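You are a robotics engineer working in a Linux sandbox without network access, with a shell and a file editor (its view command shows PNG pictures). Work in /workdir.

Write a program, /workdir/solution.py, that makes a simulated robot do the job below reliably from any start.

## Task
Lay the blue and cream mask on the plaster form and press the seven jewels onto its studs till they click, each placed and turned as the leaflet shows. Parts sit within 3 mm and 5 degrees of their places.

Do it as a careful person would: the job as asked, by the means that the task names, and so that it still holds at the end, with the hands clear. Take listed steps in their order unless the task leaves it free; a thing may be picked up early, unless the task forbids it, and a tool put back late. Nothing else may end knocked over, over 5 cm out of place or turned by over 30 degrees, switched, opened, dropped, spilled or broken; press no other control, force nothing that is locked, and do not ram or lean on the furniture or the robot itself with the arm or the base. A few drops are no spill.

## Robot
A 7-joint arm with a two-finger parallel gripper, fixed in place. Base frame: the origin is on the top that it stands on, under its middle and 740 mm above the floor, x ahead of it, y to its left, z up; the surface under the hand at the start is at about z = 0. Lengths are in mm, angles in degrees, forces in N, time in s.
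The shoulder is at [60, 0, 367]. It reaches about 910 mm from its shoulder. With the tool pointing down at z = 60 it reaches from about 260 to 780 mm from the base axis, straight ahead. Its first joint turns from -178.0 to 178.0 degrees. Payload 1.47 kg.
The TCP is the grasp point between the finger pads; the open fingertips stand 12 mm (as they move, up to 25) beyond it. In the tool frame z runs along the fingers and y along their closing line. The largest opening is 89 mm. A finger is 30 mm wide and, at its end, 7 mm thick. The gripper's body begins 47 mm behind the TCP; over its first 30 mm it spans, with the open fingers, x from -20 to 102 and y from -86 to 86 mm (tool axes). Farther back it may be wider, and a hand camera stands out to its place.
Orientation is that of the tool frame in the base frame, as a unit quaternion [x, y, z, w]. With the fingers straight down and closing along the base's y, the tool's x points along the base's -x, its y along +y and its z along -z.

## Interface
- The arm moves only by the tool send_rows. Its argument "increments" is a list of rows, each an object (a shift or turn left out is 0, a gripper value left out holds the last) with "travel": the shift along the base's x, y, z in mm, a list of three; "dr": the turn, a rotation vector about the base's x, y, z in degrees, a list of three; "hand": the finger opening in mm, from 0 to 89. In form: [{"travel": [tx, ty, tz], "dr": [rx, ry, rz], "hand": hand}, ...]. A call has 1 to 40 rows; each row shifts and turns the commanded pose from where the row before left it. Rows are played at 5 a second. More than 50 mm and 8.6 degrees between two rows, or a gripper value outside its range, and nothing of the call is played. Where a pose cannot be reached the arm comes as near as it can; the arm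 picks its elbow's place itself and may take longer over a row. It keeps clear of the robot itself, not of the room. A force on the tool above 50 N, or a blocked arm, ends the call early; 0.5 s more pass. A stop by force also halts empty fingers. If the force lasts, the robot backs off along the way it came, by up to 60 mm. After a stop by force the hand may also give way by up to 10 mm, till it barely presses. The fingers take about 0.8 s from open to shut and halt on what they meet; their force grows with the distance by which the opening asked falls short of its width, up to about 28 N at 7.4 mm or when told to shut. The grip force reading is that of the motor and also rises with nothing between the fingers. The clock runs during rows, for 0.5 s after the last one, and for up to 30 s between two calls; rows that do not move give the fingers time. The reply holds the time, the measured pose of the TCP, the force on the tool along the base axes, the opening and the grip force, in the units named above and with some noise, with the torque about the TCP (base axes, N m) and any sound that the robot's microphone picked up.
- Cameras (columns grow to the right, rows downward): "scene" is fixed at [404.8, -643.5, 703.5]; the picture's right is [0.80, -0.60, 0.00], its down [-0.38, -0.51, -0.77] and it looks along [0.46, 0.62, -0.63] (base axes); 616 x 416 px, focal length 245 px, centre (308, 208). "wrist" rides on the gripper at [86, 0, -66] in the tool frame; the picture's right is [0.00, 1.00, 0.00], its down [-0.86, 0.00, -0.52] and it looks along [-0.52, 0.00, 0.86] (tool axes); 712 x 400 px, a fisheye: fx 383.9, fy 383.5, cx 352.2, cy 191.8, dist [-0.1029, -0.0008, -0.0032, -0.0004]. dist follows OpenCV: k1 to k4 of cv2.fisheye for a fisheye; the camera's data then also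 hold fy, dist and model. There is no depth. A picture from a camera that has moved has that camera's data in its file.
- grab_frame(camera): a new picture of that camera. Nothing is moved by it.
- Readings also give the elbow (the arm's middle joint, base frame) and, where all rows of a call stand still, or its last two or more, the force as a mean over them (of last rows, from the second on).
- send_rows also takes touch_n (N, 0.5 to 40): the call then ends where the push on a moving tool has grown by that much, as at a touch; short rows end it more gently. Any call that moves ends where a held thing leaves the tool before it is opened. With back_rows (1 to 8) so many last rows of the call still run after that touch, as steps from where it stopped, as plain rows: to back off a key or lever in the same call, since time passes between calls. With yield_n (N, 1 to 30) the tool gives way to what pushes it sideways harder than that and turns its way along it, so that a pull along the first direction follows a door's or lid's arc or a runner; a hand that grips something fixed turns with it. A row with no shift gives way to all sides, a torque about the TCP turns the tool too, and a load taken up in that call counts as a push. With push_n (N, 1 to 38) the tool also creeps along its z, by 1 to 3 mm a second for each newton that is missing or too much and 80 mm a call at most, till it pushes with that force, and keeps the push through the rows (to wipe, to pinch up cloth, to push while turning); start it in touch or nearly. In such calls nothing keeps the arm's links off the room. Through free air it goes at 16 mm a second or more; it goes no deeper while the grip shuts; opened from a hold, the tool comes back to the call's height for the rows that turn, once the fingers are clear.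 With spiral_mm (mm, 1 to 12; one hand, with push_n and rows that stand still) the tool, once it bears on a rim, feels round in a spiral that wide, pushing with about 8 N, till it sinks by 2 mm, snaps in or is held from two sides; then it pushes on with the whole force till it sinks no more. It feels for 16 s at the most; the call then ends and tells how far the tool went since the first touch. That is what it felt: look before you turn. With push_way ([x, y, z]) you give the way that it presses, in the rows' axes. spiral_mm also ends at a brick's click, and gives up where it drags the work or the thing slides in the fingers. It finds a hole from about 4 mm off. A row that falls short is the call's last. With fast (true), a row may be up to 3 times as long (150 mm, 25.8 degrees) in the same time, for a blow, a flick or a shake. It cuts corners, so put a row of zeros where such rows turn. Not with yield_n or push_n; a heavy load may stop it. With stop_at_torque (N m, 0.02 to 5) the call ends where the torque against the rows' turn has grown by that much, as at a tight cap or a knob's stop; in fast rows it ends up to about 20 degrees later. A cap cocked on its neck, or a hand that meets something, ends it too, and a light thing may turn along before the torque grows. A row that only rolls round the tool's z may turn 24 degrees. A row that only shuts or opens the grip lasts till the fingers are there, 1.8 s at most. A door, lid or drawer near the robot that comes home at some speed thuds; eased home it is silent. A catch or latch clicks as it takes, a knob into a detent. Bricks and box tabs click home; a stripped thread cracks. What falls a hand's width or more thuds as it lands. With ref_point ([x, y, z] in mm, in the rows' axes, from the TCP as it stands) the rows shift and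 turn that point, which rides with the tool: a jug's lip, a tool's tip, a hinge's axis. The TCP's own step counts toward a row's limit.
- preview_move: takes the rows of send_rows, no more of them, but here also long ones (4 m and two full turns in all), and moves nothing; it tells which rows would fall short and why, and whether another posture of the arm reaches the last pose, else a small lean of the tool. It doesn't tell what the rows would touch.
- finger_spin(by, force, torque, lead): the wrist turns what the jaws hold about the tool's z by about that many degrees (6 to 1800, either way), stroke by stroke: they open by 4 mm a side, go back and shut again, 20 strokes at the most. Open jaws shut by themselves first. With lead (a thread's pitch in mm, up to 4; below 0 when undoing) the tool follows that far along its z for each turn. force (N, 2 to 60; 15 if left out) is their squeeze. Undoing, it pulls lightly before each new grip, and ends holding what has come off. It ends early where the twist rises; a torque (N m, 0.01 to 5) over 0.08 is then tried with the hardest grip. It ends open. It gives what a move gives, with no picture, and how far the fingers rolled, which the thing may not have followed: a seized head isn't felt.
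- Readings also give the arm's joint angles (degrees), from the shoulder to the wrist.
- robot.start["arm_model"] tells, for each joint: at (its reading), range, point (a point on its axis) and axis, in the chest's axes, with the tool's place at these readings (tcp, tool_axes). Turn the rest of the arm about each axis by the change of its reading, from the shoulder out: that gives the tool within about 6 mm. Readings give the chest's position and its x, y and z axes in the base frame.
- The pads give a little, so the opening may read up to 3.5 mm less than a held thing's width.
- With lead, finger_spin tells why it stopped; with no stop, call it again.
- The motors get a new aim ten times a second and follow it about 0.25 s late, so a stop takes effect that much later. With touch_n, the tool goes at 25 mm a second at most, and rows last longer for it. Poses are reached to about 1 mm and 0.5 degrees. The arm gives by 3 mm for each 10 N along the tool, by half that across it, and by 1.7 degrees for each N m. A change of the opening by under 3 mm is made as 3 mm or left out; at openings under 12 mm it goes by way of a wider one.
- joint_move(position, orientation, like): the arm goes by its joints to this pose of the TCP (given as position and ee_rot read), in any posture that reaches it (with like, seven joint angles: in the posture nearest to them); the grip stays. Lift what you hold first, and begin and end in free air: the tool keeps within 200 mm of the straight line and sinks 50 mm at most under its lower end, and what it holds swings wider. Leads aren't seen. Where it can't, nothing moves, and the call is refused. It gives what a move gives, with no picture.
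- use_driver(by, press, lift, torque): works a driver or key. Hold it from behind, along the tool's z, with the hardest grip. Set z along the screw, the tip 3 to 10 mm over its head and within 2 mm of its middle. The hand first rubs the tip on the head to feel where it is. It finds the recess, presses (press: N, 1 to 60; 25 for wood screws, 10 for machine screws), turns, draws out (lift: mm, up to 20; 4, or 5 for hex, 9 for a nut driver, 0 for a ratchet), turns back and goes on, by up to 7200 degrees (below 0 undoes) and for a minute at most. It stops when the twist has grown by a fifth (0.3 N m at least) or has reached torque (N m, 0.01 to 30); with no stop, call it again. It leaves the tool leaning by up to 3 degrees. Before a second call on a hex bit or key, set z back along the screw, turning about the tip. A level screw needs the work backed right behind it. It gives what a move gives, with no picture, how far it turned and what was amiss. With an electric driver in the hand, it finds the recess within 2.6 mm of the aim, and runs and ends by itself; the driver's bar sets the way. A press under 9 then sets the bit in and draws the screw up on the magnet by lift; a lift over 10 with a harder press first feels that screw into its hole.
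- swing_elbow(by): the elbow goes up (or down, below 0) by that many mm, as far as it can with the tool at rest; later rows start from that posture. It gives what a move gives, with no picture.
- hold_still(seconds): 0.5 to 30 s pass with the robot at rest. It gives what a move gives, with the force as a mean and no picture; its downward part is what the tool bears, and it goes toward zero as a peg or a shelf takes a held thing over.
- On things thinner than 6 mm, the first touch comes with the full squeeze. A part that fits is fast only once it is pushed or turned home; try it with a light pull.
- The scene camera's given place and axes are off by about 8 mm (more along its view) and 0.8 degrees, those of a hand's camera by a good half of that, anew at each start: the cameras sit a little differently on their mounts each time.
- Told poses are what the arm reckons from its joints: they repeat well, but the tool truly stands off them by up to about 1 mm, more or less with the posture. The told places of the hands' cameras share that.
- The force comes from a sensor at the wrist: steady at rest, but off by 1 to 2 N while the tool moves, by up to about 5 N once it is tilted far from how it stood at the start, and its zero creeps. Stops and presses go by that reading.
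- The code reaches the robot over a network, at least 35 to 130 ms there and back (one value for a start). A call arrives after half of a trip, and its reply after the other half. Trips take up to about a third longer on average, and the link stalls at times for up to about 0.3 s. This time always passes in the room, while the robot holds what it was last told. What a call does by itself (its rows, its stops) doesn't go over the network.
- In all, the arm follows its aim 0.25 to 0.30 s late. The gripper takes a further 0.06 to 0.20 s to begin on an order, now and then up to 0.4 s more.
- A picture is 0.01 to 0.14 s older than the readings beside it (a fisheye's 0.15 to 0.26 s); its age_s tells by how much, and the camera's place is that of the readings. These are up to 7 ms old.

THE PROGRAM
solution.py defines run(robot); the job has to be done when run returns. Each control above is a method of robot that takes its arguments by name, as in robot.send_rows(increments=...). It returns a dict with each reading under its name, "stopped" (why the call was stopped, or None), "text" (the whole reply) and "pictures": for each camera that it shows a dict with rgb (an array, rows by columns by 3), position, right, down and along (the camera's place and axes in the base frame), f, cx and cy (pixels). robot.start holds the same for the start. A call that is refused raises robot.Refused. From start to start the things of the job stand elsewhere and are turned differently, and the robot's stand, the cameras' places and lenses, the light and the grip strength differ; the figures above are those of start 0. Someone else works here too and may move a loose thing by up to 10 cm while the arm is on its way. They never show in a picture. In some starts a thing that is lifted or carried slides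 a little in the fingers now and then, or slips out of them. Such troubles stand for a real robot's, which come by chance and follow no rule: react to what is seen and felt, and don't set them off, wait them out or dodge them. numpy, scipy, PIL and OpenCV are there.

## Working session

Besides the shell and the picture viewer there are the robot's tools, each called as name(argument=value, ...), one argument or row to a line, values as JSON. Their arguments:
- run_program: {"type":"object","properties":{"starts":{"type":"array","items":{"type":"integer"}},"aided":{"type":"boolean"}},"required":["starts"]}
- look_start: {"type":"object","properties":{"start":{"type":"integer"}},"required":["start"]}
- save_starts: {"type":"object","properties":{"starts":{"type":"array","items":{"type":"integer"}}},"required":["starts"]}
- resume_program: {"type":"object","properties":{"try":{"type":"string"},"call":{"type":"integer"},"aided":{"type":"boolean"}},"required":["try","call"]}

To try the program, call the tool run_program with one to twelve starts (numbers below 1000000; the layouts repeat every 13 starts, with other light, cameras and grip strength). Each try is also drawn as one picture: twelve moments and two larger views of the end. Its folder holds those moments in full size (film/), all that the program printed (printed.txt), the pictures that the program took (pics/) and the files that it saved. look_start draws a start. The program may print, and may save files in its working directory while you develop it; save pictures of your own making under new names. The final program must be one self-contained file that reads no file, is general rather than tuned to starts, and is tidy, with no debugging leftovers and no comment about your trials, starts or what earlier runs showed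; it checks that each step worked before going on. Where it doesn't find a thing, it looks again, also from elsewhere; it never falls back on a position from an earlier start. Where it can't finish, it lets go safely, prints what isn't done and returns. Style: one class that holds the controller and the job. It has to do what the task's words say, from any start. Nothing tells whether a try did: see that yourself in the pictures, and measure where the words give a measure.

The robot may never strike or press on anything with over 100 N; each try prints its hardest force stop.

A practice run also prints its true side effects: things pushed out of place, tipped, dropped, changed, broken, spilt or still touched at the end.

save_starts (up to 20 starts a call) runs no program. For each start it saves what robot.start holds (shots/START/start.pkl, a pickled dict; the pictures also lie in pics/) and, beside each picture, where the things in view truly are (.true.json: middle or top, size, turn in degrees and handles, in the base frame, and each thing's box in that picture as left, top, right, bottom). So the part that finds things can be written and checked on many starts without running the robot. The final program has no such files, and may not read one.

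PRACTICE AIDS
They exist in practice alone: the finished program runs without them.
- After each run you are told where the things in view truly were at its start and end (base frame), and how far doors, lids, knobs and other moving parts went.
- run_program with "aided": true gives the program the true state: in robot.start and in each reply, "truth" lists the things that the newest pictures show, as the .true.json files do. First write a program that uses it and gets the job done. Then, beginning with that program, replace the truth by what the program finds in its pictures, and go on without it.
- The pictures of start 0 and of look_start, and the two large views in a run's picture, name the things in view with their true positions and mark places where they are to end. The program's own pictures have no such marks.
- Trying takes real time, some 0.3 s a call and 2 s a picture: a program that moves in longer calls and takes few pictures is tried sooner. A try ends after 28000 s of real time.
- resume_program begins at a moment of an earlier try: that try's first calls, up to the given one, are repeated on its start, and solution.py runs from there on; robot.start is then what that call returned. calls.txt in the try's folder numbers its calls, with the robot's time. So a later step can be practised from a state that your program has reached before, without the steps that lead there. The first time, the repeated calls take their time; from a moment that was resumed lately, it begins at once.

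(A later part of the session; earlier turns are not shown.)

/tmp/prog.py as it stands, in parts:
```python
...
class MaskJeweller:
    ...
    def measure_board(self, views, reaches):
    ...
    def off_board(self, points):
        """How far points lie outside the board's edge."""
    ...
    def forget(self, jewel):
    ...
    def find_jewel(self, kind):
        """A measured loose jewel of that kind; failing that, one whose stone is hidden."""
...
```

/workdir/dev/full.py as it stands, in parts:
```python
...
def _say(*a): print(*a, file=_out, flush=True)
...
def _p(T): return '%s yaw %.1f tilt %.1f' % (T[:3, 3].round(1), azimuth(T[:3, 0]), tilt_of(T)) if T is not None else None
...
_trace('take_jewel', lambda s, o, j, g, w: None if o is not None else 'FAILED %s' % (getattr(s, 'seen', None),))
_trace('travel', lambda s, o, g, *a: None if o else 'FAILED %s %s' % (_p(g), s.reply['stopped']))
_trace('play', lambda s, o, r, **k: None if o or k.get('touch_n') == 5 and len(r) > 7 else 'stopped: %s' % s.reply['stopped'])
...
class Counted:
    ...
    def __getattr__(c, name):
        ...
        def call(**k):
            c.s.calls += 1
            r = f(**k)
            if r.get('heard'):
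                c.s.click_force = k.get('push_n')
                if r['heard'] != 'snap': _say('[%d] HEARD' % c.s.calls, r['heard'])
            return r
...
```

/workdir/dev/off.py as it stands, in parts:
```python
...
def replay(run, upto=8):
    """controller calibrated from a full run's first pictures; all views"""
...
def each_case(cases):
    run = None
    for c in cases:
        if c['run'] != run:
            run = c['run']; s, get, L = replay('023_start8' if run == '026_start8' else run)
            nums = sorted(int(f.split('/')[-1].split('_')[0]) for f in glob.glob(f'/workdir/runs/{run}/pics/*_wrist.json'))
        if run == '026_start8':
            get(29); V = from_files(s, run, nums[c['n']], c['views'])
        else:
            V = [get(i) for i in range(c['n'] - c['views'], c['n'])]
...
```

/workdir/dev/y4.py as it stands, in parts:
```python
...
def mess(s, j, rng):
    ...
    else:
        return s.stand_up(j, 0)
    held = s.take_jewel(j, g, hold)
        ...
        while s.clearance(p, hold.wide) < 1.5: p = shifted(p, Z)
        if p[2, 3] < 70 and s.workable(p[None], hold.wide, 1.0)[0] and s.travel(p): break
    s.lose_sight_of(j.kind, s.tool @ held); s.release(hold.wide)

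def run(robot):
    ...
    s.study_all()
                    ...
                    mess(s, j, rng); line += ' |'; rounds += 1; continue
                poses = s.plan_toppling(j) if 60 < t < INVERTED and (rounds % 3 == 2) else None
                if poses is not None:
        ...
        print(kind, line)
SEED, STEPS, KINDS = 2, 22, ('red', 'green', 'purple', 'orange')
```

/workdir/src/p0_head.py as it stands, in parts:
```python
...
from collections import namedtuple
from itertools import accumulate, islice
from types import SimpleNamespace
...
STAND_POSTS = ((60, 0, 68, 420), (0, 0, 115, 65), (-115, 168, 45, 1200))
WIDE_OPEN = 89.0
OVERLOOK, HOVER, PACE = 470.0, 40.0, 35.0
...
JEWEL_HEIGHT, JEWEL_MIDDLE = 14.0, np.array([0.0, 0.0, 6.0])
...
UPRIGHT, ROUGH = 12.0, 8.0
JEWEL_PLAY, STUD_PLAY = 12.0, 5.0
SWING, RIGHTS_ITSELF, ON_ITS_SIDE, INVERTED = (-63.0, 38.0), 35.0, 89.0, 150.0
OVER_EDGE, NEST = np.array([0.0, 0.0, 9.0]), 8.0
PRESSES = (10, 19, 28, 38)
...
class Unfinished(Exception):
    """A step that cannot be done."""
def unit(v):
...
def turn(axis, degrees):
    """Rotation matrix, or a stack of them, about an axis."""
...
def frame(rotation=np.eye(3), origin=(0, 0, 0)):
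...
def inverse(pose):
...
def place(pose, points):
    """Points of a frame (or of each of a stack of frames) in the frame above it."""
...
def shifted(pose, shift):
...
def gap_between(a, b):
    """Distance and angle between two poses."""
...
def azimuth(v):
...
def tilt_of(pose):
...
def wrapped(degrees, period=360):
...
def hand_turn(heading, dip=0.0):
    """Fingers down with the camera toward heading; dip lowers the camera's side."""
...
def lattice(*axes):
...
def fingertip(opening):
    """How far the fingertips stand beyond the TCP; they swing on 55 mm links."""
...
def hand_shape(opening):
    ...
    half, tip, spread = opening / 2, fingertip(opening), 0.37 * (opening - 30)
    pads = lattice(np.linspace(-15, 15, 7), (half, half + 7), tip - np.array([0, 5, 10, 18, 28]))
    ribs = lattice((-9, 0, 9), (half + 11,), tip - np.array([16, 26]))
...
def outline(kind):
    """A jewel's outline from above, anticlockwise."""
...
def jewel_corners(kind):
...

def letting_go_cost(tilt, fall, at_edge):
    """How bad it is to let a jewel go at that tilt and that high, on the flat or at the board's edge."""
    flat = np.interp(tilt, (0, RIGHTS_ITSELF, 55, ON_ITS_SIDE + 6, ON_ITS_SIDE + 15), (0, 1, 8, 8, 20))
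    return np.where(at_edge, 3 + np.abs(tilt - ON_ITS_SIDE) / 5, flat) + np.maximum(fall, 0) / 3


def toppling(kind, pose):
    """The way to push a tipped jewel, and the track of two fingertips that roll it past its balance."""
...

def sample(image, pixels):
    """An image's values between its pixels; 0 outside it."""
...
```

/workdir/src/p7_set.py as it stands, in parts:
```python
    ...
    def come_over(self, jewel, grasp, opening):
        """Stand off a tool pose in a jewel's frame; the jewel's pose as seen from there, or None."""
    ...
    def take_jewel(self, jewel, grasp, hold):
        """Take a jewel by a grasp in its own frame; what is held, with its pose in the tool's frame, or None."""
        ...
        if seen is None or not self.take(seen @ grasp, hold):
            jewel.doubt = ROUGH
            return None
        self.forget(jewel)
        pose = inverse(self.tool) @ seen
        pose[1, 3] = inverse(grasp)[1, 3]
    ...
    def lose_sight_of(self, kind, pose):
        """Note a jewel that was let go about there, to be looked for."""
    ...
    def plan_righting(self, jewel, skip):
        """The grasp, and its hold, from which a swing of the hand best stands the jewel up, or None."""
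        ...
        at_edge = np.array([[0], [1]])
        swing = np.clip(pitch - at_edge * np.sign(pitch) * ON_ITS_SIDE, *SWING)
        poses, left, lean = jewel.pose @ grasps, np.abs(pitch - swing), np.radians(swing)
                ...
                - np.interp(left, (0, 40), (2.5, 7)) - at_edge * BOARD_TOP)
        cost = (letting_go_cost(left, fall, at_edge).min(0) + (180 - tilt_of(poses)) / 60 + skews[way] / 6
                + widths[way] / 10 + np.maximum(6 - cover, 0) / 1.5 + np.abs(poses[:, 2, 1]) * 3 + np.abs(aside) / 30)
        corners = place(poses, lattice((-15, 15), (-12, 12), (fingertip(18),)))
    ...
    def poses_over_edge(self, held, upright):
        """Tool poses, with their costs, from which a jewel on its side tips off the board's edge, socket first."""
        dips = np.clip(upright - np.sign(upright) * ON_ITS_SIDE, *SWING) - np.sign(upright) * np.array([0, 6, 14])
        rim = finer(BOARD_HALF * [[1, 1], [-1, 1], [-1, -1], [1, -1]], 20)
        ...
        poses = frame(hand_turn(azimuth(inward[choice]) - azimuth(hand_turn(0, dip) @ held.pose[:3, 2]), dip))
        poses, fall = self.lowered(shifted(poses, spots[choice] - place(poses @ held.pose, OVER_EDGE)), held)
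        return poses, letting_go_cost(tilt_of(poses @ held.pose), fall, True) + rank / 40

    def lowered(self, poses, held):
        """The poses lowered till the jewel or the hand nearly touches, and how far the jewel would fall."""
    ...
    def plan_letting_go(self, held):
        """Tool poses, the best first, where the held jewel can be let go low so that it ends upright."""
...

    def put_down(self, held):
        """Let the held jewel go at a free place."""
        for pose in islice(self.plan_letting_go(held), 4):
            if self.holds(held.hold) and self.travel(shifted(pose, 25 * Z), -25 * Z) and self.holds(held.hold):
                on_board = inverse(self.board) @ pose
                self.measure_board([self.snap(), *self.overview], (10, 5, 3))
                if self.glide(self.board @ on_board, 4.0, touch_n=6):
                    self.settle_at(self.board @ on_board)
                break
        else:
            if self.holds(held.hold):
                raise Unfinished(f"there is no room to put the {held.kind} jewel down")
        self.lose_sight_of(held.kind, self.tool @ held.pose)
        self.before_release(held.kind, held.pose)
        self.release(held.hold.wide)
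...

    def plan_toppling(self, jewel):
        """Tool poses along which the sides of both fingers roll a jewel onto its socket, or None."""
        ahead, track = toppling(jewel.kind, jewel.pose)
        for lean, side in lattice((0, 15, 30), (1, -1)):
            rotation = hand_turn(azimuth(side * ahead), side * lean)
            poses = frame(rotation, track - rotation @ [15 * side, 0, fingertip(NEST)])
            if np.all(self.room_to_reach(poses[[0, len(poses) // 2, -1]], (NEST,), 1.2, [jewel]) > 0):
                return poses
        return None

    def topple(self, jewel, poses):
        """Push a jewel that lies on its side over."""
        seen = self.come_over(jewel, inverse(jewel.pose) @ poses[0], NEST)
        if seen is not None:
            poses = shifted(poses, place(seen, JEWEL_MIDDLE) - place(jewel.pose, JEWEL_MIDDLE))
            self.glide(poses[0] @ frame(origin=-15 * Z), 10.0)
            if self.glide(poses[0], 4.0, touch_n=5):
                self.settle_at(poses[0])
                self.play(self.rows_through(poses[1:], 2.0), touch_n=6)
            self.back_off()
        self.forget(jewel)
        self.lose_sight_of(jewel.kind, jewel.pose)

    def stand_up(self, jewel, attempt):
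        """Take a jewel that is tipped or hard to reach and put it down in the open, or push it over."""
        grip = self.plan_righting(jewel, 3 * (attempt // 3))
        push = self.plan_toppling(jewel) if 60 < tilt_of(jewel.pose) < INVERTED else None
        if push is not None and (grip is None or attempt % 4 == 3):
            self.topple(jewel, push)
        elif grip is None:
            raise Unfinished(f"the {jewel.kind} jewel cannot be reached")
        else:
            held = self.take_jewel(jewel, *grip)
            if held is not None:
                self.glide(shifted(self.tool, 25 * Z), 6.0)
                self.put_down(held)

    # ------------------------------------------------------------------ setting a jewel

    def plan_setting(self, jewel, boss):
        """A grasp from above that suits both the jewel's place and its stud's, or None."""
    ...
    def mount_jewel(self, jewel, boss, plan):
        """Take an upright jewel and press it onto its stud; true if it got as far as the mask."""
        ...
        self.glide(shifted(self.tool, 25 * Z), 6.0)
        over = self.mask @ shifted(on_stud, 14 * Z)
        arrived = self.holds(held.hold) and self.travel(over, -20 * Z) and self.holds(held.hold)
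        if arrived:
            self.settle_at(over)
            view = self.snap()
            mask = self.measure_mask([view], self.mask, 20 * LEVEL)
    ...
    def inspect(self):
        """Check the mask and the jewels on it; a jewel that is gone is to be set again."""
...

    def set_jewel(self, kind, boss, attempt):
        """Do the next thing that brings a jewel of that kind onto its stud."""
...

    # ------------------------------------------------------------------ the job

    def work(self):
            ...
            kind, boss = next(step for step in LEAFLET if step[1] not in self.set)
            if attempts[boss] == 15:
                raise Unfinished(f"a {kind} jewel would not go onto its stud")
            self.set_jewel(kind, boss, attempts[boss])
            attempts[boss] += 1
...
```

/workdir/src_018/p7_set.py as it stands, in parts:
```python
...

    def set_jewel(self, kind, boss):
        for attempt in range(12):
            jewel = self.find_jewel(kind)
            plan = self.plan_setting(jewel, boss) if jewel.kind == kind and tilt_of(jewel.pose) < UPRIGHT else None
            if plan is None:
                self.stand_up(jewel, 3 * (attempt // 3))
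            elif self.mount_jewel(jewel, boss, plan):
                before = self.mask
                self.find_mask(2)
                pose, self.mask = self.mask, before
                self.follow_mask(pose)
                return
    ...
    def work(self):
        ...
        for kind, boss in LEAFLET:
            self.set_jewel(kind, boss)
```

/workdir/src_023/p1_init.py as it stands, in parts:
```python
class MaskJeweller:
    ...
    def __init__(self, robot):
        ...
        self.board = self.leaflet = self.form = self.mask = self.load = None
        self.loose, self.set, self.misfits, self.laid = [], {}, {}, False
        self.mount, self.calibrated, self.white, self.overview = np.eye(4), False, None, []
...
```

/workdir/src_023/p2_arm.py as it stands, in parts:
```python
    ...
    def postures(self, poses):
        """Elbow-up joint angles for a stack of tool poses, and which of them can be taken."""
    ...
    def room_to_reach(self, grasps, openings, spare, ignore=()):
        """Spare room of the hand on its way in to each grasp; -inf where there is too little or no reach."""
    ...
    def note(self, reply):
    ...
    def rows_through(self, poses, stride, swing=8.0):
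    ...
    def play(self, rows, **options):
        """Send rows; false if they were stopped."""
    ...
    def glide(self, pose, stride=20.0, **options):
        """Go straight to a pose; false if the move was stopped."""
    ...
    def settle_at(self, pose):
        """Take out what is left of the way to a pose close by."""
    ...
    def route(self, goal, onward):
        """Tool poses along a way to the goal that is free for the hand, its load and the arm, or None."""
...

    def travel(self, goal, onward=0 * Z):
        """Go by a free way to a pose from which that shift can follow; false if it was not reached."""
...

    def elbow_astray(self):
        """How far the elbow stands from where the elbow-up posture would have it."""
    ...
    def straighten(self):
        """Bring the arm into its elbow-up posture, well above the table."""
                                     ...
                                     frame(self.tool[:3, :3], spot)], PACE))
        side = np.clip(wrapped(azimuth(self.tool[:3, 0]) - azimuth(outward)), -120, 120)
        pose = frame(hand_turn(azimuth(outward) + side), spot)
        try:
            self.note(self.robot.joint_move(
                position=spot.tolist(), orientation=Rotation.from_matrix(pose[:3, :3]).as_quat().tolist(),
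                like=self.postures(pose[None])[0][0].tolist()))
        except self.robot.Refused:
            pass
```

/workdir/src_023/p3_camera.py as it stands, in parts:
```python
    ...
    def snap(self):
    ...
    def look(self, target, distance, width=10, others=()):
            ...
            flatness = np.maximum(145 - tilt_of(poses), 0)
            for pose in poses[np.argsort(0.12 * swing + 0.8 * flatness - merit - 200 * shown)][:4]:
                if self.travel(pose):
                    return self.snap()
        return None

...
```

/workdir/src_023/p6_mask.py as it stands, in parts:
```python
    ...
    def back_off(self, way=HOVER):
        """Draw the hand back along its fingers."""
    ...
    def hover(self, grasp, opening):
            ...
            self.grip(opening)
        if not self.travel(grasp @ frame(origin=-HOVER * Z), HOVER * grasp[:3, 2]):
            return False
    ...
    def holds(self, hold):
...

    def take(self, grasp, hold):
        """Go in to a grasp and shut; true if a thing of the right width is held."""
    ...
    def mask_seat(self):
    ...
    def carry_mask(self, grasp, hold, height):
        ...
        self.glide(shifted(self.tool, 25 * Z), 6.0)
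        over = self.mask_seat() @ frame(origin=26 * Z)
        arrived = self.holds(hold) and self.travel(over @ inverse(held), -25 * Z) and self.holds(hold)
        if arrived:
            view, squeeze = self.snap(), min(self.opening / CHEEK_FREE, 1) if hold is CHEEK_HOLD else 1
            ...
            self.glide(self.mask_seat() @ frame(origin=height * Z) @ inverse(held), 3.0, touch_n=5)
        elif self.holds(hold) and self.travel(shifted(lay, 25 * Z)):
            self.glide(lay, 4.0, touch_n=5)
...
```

```bash
cd /workdir && cat > /tmp/e.py <<'E'
from dev.sub import *
cut('p0_head.py','def letting_go_cost','def sample(','''def letting_go_cost(tilt, fall, at_edge):
    """How bad it is to let a jewel go at that tilt and that high, on the flat or at the board's edge."""
    flat = np.interp(tilt, (0, 35, 55, 95, 105), (0, 1, 9, 9, 20))
    return np.where(at_edge, 3 + np.abs(tilt - TIPS_OFF) / 4, flat) + np.maximum(fall, 0) / 3


''')
sub('p0_head.py','''SWING, RIGHTS_ITSELF, ON_ITS_SIDE, INVERTED = (-63.0, 38.0), 35.0, 89.0, 150.0
OVER_EDGE, NEST = np.array([0.0, 0.0, 9.0]), 8.0''','''SWING, TIPS_OFF, OVERHANG = (-63.0, 38.0), 74.0, 2.8
# The track of a fingertip that tips a jewel over: the way ahead, and the share of its height.
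TOPPLING = np.array([[-4, 0.58], [0, 0.58], [8.5, 0.89], [18, 0.91]])''')
sub('p7_set.py','np.sign(pitch) * ON_ITS_SIDE','np.sign(pitch) * TIPS_OFF')
sub('p7_set.py','np.sign(upright) * ON_ITS_SIDE','np.sign(upright) * TIPS_OFF')
sub('p7_set.py','''        poses, fall = self.lowered(shifted(poses, spots[choice] - place(poses @ held.pose, OVER_EDGE)), held)
''','''        middles = spots[choice] - OVERHANG * inward[choice]
        poses, fall = self.lowered(shifted(poses, middles - place(poses @ held.pose, JEWEL_MIDDLE)), held)
''')
sub('p7_set.py','''        cost = (letting_go_cost(left, fall, at_edge).min(0) + (180''','''        below = np.max(-np.sign(pitch)[:, None] * (turn(Z, headings)[:, :2, 0] @ outline(jewel.kind).T)[way], 1)
        cost = ((letting_go_cost(left, fall, at_edge) + at_edge * (below - 9) / 6).min(0) + (180''')
sub('p7_set.py',''' / 60 + skews[way] / 6
                + widths[way] / 10 + np.maximum(6 - cover, 0) / 1.5 + np.abs(poses[:, 2, 1]) * 3 + np.abs(aside) / 30)''',''' / 60
                + skews[way] / 6 + widths[way] / 10 + np.maximum(6 - cover, 0) / 1.5 + np.abs(poses[:, 2, 1]) * 3
                + np.abs(aside) / 30)''')
cut('p7_set.py','    def plan_toppling','    # ------------------------------------------------------------------ setting','''    def plan_toppling(self, jewel):
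        """Tool poses along which the shut fingers tip a jewel over toward its socket, or None."""
        ahead, middle = -unit(jewel.pose[:3, 2] * [1, 1, 0]), place(jewel.pose, JEWEL_MIDDLE)
        corners = place(jewel.pose, jewel_corners(jewel.kind))
        foot = np.r_[middle[:2], jewel.level] + (np.min((corners - middle) @ ahead) - FINGER) * ahead
        track = foot + TOPPLING @ [ahead, (corners[:, 2].max() - jewel.level) * Z]
        for aside, side in lattice((0, -7, 7), (90, 270)):
            poses = frame(hand_turn(azimuth(ahead) + side), track) @ frame(origin=(aside, 0, -fingertip(0)))
            if np.all(self.room_to_reach(poses, (0,), 1.0, [jewel]) > 0):
                return poses
        return None

    def topple(self, jewel, poses):
        """Push a jewel that lies on its side over."""
        seen = self.come_over(jewel, inverse(jewel.pose) @ poses[0], 0.0)
        if seen is not None:
            poses = shifted(poses, place(seen, JEWEL_MIDDLE) - place(jewel.pose, JEWEL_MIDDLE))
            self.glide(poses[0] @ frame(origin=-15 * Z), 10.0)
            if self.glide(poses[0], 4.0, touch_n=5):
                self.settle_at(poses[0])
                self.play(self.rows_through(poses[1:], 2.0), touch_n=6)
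            self.back_off()
        self.forget(jewel)
        self.lose_sight_of(jewel.kind, jewel.pose)

    def stand_up(self, jewel):
        """Take a jewel that is tipped or hard to reach and put it down in the open, or push it over."""
        grip = self.plan_righting(jewel, 4 * (self.misses // 2))
        push = self.plan_toppling(jewel) if 60 < tilt_of(jewel.pose) < 160 else None
        if push is not None and (grip is None or self.misses % 3 == 2):
            self.topple(jewel, push)
            self.misses += 1
        elif grip is not None:
            held = self.take_jewel(jewel, *grip)
            if held is not None:
                self.glide(shifted(self.tool, 25 * Z), 6.0)
                self.put_down(held)
        else:
            jewel.doubt = ROUGH

''')
sub('p0_head.py','WIDE_OPEN = 89.0','WIDE_OPEN, FINGER = 89.0, 7.0')
sub('p0_head.py','(half, half + 7)','(half, half + FINGER)')
sub('p7_set.py','''            jewel.doubt = ROUGH
            return None
        self.forget(jewel)
''','''            jewel.doubt, self.misses = ROUGH, self.misses + 1
            return None
        self.misses = 0
        self.forget(jewel)
''')
sub('p1_init.py','self.loose, self.set, self.misfits, self.laid = [], {}, {}, False','self.loose, self.set, self.misfits, self.laid, self.misses = [], {}, {}, False, 0')
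cut('p7_set.py','    def set_jewel','    # ------------------------------------------------------------------ the job','''    def set_jewel(self, kind, boss):
        """Do the next thing that brings a jewel of that kind onto its stud."""
        jewel = self.find_jewel(kind)
        ready = jewel.kind == kind and tilt_of(jewel.pose) < UPRIGHT and self.misses % 4 < 2
        plan = self.plan_setting(jewel, boss) if ready else None
        if plan is None:
            self.stand_up(jewel)
        elif self.mount_jewel(jewel, boss, plan):
            self.inspect()

''')
sub('p7_set.py','self.set_jewel(kind, boss, attempts[boss])','self.set_jewel(kind, boss)')
sub('p7_set.py','attempts[boss] == 15','attempts[boss] == 20')
sub('p7_set.py','f"a {kind} jewel would not go onto its stud"','f"the next {kind} jewel could not be brought onto its stud"')
cut('p7_set.py','    def put_down','        self.lose_sight_of(held.kind, self.tool @ held.pose)\n        self.before','''    def put_down(self, held):
        """Let the held jewel go at a free place."""
        poses = np.array(list(islice(self.plan_letting_go(held), 0, 120, 4))).reshape(-1, 4, 4)
        over = self.travel(shifted(poses, 25 * Z), -25 * Z) if self.holds(held.hold) else None
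        if self.holds(held.hold):
            if over is None:
                raise Unfinished(f"there is no room to put the {held.kind} jewel down")
            on_board = inverse(self.board) @ shifted(over, -25 * Z)
            self.measure_board([self.snap(), *self.overview], (10, 5, 3))
            if self.glide(self.board @ on_board, 4.0, touch_n=6):
                self.settle_at(self.board @ on_board)
''')
cut('p2_arm.py','    def travel','    def elbow_astray','''    def travel(self, goals, onward=0 * Z, astray=130):
        """Go to the first of the goals that has a free way, with that shift after it; gives it, or None."""
        goals = np.reshape(goals, (-1, 4, 4))
        for again in (False, True):
            if again or self.elbow_astray() > astray:
                self.straighten()
            way = next(filter(None, (self.route(goal, onward) for goal in goals[:None if again else 2])), None)
            if way:
                if not self.play(self.rows_through(way, PACE + 2, 8.4)):
                    return None
                off, askew = gap_between(self.tool, way[-1])
                if off < 4 and askew < 2:
                    return way[-1]
        return None

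''')
cut('p2_arm.py','        side = np.clip(wrapped(azimuth(self.tool',None,'''        side = np.clip(wrapped(azimuth(self.tool[:3, 0]) - azimuth(outward)), -120, 120)
        for rise, share in lattice((0, 80), (1, 0.5, 0, -0.5, -1)):
            pose = frame(hand_turn(azimuth(outward) + share * side), spot + rise * Z)
            with suppress(self.robot.Refused):
                self.note(self.robot.joint_move(
                    position=pose[:3, 3].tolist(), orientation=Rotation.from_matrix(pose[:3, :3]).as_quat().tolist(),
                    like=self.postures(pose[None])[0][0].tolist()))
                return
''')
sub('p0_head.py','from itertools','from contextlib import suppress\nfrom itertools')
sub('p3_camera.py','''            for pose in poses[np.argsort(0.12 * swing + 0.8 * flatness - merit - 200 * shown)][:4]:
                if self.travel(pose):
                    return self.snap()
''','''            if self.travel(poses[np.argsort(0.12 * swing + 0.8 * flatness - merit - 200 * shown)][:6]) is not None:
                return self.snap()
''')
sub('p6_mask.py','if not self.travel(grasp @ frame(origin=-HOVER * Z), HOVER * grasp[:3, 2]):','if self.travel(grasp @ frame(origin=-HOVER * Z), HOVER * grasp[:3, 2], 90) is None:')
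sub('p6_mask.py','''    def take(self, grasp, hold):''','''    def bring(self, hold, goals, drop):
        """Carry what is held to that far above one of the goals; gives the goal, or None if it is not there."""
        over = self.travel(shifted(goals, drop * Z), -drop * Z) if self.holds(hold) else None
        return shifted(over, -drop * Z) if over is not None and self.holds(hold) else None

    def take(self, grasp, hold):''')
sub('p6_mask.py','''        over = self.mask_seat() @ frame(origin=26 * Z)
        arrived = self.holds(hold) and self.travel(over @ inverse(held), -25 * Z) and self.holds(hold)
''','''        over = shifted(self.mask_seat(), 26 * Z)
        arrived = self.bring(hold, self.mask_seat() @ inverse(held), 26) is not None
''')
sub('p6_mask.py','elif self.holds(hold) and self.travel(shifted(lay, 25 * Z)):','elif self.bring(hold, lay, 25) is not None:')
sub('p7_set.py','''        poses = np.array(list(islice(self.plan_letting_go(held), 0, 120, 4))).reshape(-1, 4, 4)
        over = self.travel(shifted(poses, 25 * Z), -25 * Z) if self.holds(held.hold) else None
        if self.holds(held.hold):
            if over is None:
                raise Unfinished(f"there is no room to put the {held.kind} jewel down")
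            on_board = inverse(self.board) @ shifted(over, -25 * Z)
''','''        goal = self.bring(held.hold, np.reshape(list(islice(self.plan_letting_go(held), 0, 120, 4)), (-1, 4, 4)), 25)
        if self.holds(held.hold):
            if goal is None:
                raise Unfinished(f"there is no room to put the {held.kind} jewel down")
            on_board = inverse(self.board) @ goal
''')
sub('p7_set.py','''        over = self.mask @ shifted(on_stud, 14 * Z)
        arrived = self.holds(held.hold) and self.travel(over, -20 * Z) and self.holds(held.hold)
        if arrived:
            self.settle_at(over)
''','''        arrived = self.bring(held.hold, self.mask @ on_stud, 14) is not None
        if arrived:
''')
sub('/workdir/dev/full.py',"lambda s, o, g, *a: None if o else 'FAILED %s %s' % (_p(g), s.reply['stopped'])","lambda s, o, g, *a: None if o is not None else 'FAILED %s %s' % (_p(np.reshape(g, (-1, 4, 4))[0]), s.reply['stopped'])")
sub('/workdir/dev/full.py',"            r = f(**k)\n","            try: r = f(**k)\n            except c.robot.Refused as e: _say('[%d] REFUSED' % c.s.calls, name, str(e)[:150]); c.s.calls -= 1; raise\n")
f='/workdir/dev/y4.py'
sub(f,'s.stand_up(j, 0)','s.stand_up(j)',2)
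sub(f,'and s.travel(p): break','and s.travel(p) is not None: break')
sub(f,'60 < t < INVERTED and (rounds % 3 == 2)','60 < t < 100 and (rounds % 3 == 2) and kind == "purple"')
sub(f,"SEED, STEPS, KINDS = 2, 22, ('red', 'green', 'purple', 'orange')","SEED, STEPS, KINDS = 3, 24, ('red', 'green', 'red', 'purple', 'orange')")
E
dev/py /tmp/e.py
cat > /tmp/t.py <<'E'
from dev.off import *
import time
s,get,L=replay('023_start8'); get(37)
s.joints=L[37]['joints']
spot=np.array([511,-222,9.])
for kind,tilt,spin in [('red',180,0),('green',180,0),('purple',180,0),('orange',180,0),('orange',122,0),('orange',137,0),('orange',90,0),('green',90,0),('green',130,0),('purple',90,0),('red',124,122.6),('red',90,122.6),('red',140,0),('red',140,180)]:
    R=turn(Z,40)@turn(X,tilt)@turn(Z,spin); p=frame(R,spot); p=shifted(p,(9-place(p,jewel_corners(kind))[:,2].min())*Z)
    j=SimpleNamespace(kind=kind,pose=p,level=9.,doubt=1.); s.loose=[j]
    t=time.time()
    o=s.plan_righting(j,0)
    if o is None: print(kind,tilt,None,s.plan_toppling(j)[:,:3,3]); continue
    g,h=o; held=inverse(g); t1=time.time()-t; s.loose=[]
    P=list(islice(s.plan_letting_go(SimpleNamespace(kind=kind,pose=held,hold=h)),0,120,4)); q=P[0]
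    c=place(held,[0,0,4])
    print(kind,tilt,'hand %.0f roll %.0f w %.1f aside %.0f depth %.1f'%(180-tilt_of(p@g),np.degrees(np.arcsin((p@g)[2,1])),h.width,c[0],fingertip(h.width)-c[2]),'-> hand %.0f tilt %.0f fall %.1f off %.1f tipz %.1f'%(180-tilt_of(q),tilt_of(q@held),place(q@held,jewel_corners(kind))[:,2].min()-9,s.off_board(place(q@held,JEWEL_MIDDLE)),(q@held)[2,1]),len(P),'%.1f %.1f s'%(t1,time.time()-t-t1))
E
dev/py /tmp/t.py; dev/mkr.sh y4 023_start8 29
```

```text
red 180 hand 44 roll -0 w 21.0 aside 7 depth 4.4 -> hand 62 tilt 74 fall 1.4 off 2.8 tipz 0.9 30 0.2 0.6 s
green 180 hand 44 roll -0 w 17.0 aside 6 depth 3.5 -> hand 62 tilt 74 fall -1.7 off 2.8 tipz 0.0 30 0.1 0.5 s
purple 180 hand 44 roll -0 w 18.8 aside 6 depth 3.5 -> hand 62 tilt 74 fall 2.3 off 2.8 tipz -0.1 30 0.2 0.5 s
orange 180 hand 44 roll -0 w 16.0 aside 6 depth 3.5 -> hand 62 tilt 74 fall 3.7 off 2.8 tipz 0.0 30 0.1 0.5 s
orange 122 hand 2 roll 0 w 16.0 aside -0 depth 7.0 -> hand 46 tilt 74 fall -0.8 off 2.8 tipz 1.0 30 0.2 0.5 s
orange 137 hand 1 roll 0 w 16.0 aside 0 depth 3.5 -> hand 62 tilt 74 fall -1.6 off 2.8 tipz 1.0 30 0.2 0.4 s
orange 90 hand 2 roll 0 w 16.0 aside -12 depth 5.0 -> hand 63 tilt 25 fall -0.0 off -80.0 tipz 0.4 30 0.2 0.5 s
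green 90 hand 2 roll 0 w 28.0 aside -12 depth 5.0 -> hand 63 tilt 25 fall -0.1 off -80.0 tipz 0.4 30 0.2 0.5 s
green 130 hand 2 roll 0 w 28.0 aside -0 depth 5.0 -> hand 54 tilt 74 fall -1.7 off 2.8 tipz 1.0 30 0.2 0.5 s
purple 90 hand 2 roll 0 w 19.0 aside -12 depth 7.0 -> hand 63 tilt 25 fall -0.1 off -80.0 tipz 0.4 30 0.2 0.5 s
red 124 hand 9 roll -8 w 28.5 aside 2 depth 4.5 -> hand 54 tilt 74 fall -1.3 off 2.8 tipz -0.4 30 0.1 0.5 s
red 90 None [[ 527.07 -241.15   45.43]
 [ 524.5  -238.09   45.43]
 [ 519.03 -231.58   51.94]
 [ 512.93 -224.3    52.36]]
red 140 hand 4 roll 0 w 20.9 aside 1 depth 6.0 -> hand 62 tilt 74 fall -1.3 off 2.8 tipz 1.0 30 0.2 0.5 s
red 140 hand 4 roll 0 w 20.9 aside -1 depth 4.0 -> hand 62 tilt 74 fall -1.3 off 2.8 tipz -1.0 30 0.2 0.5 s
```

```bash
cd /workdir && ls && ls src dev runs && wc -l src/*.py
```

```text
dev
pics
runs
shots
solution.py
src
src_018
src_023
start0
dev:
base.py
c1.py
cache
cases.pkl
e1.py
e2.py
e3.py
e4.py
f1.py
f11.npy
full.py
ident.py
j1.py
j2.py
j3.npy
j3.py
j4.py
j5.py
j6.py
j7.py
j8.py
k1.py
k2.py
kin.py
m1.py
m11.npy
m2.py
m3.npy
mask11.npy
mask11b.npy
mk.sh
mkr.sh
mkset.py
off.py
p1.py
py
state.py
sub.py
t1.py
tools.py
toy.py
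truth.json
u.py
v.py
x1.py
x2.py
x3.py
x4.py
x5.py
y1.py
y2.py
y3.py
y4.py
y5.py

runs:
003_start6
004_start6
005_start11
006_start0
006_start10
006_start3
006_start8
007_start4
008_start11
009_start11
010_start11
011_start11
012_start11
013_start12
014_start5
015_start2
015_start24
015_start8
016_start1
016_start12
016_start13
016_start16
016_start17
016_start18
016_start22
016_start23
016_start6
016_start7
017_start3
018_start3
019_start3
020_start0
020_start1
020_start5
020_start8
021_start1
022_start8
023_start0
023_start8
024_start0
025_start0
026_start8
027_start8
028_start8

src:
p0_head.py
p1_init.py
p2_arm.py
p3_camera.py
p4_survey.py
p5_jewels.py
p6_mask.py
p7_set.py
  403 src/p0_head.py
   16 src/p1_init.py
  232 src/p2_arm.py
  152 src/p3_camera.py
  200 src/p4_survey.py
  173 src/p5_jewels.py
  156 src/p6_mask.py
  316 src/p7_set.py
 1648 total
```

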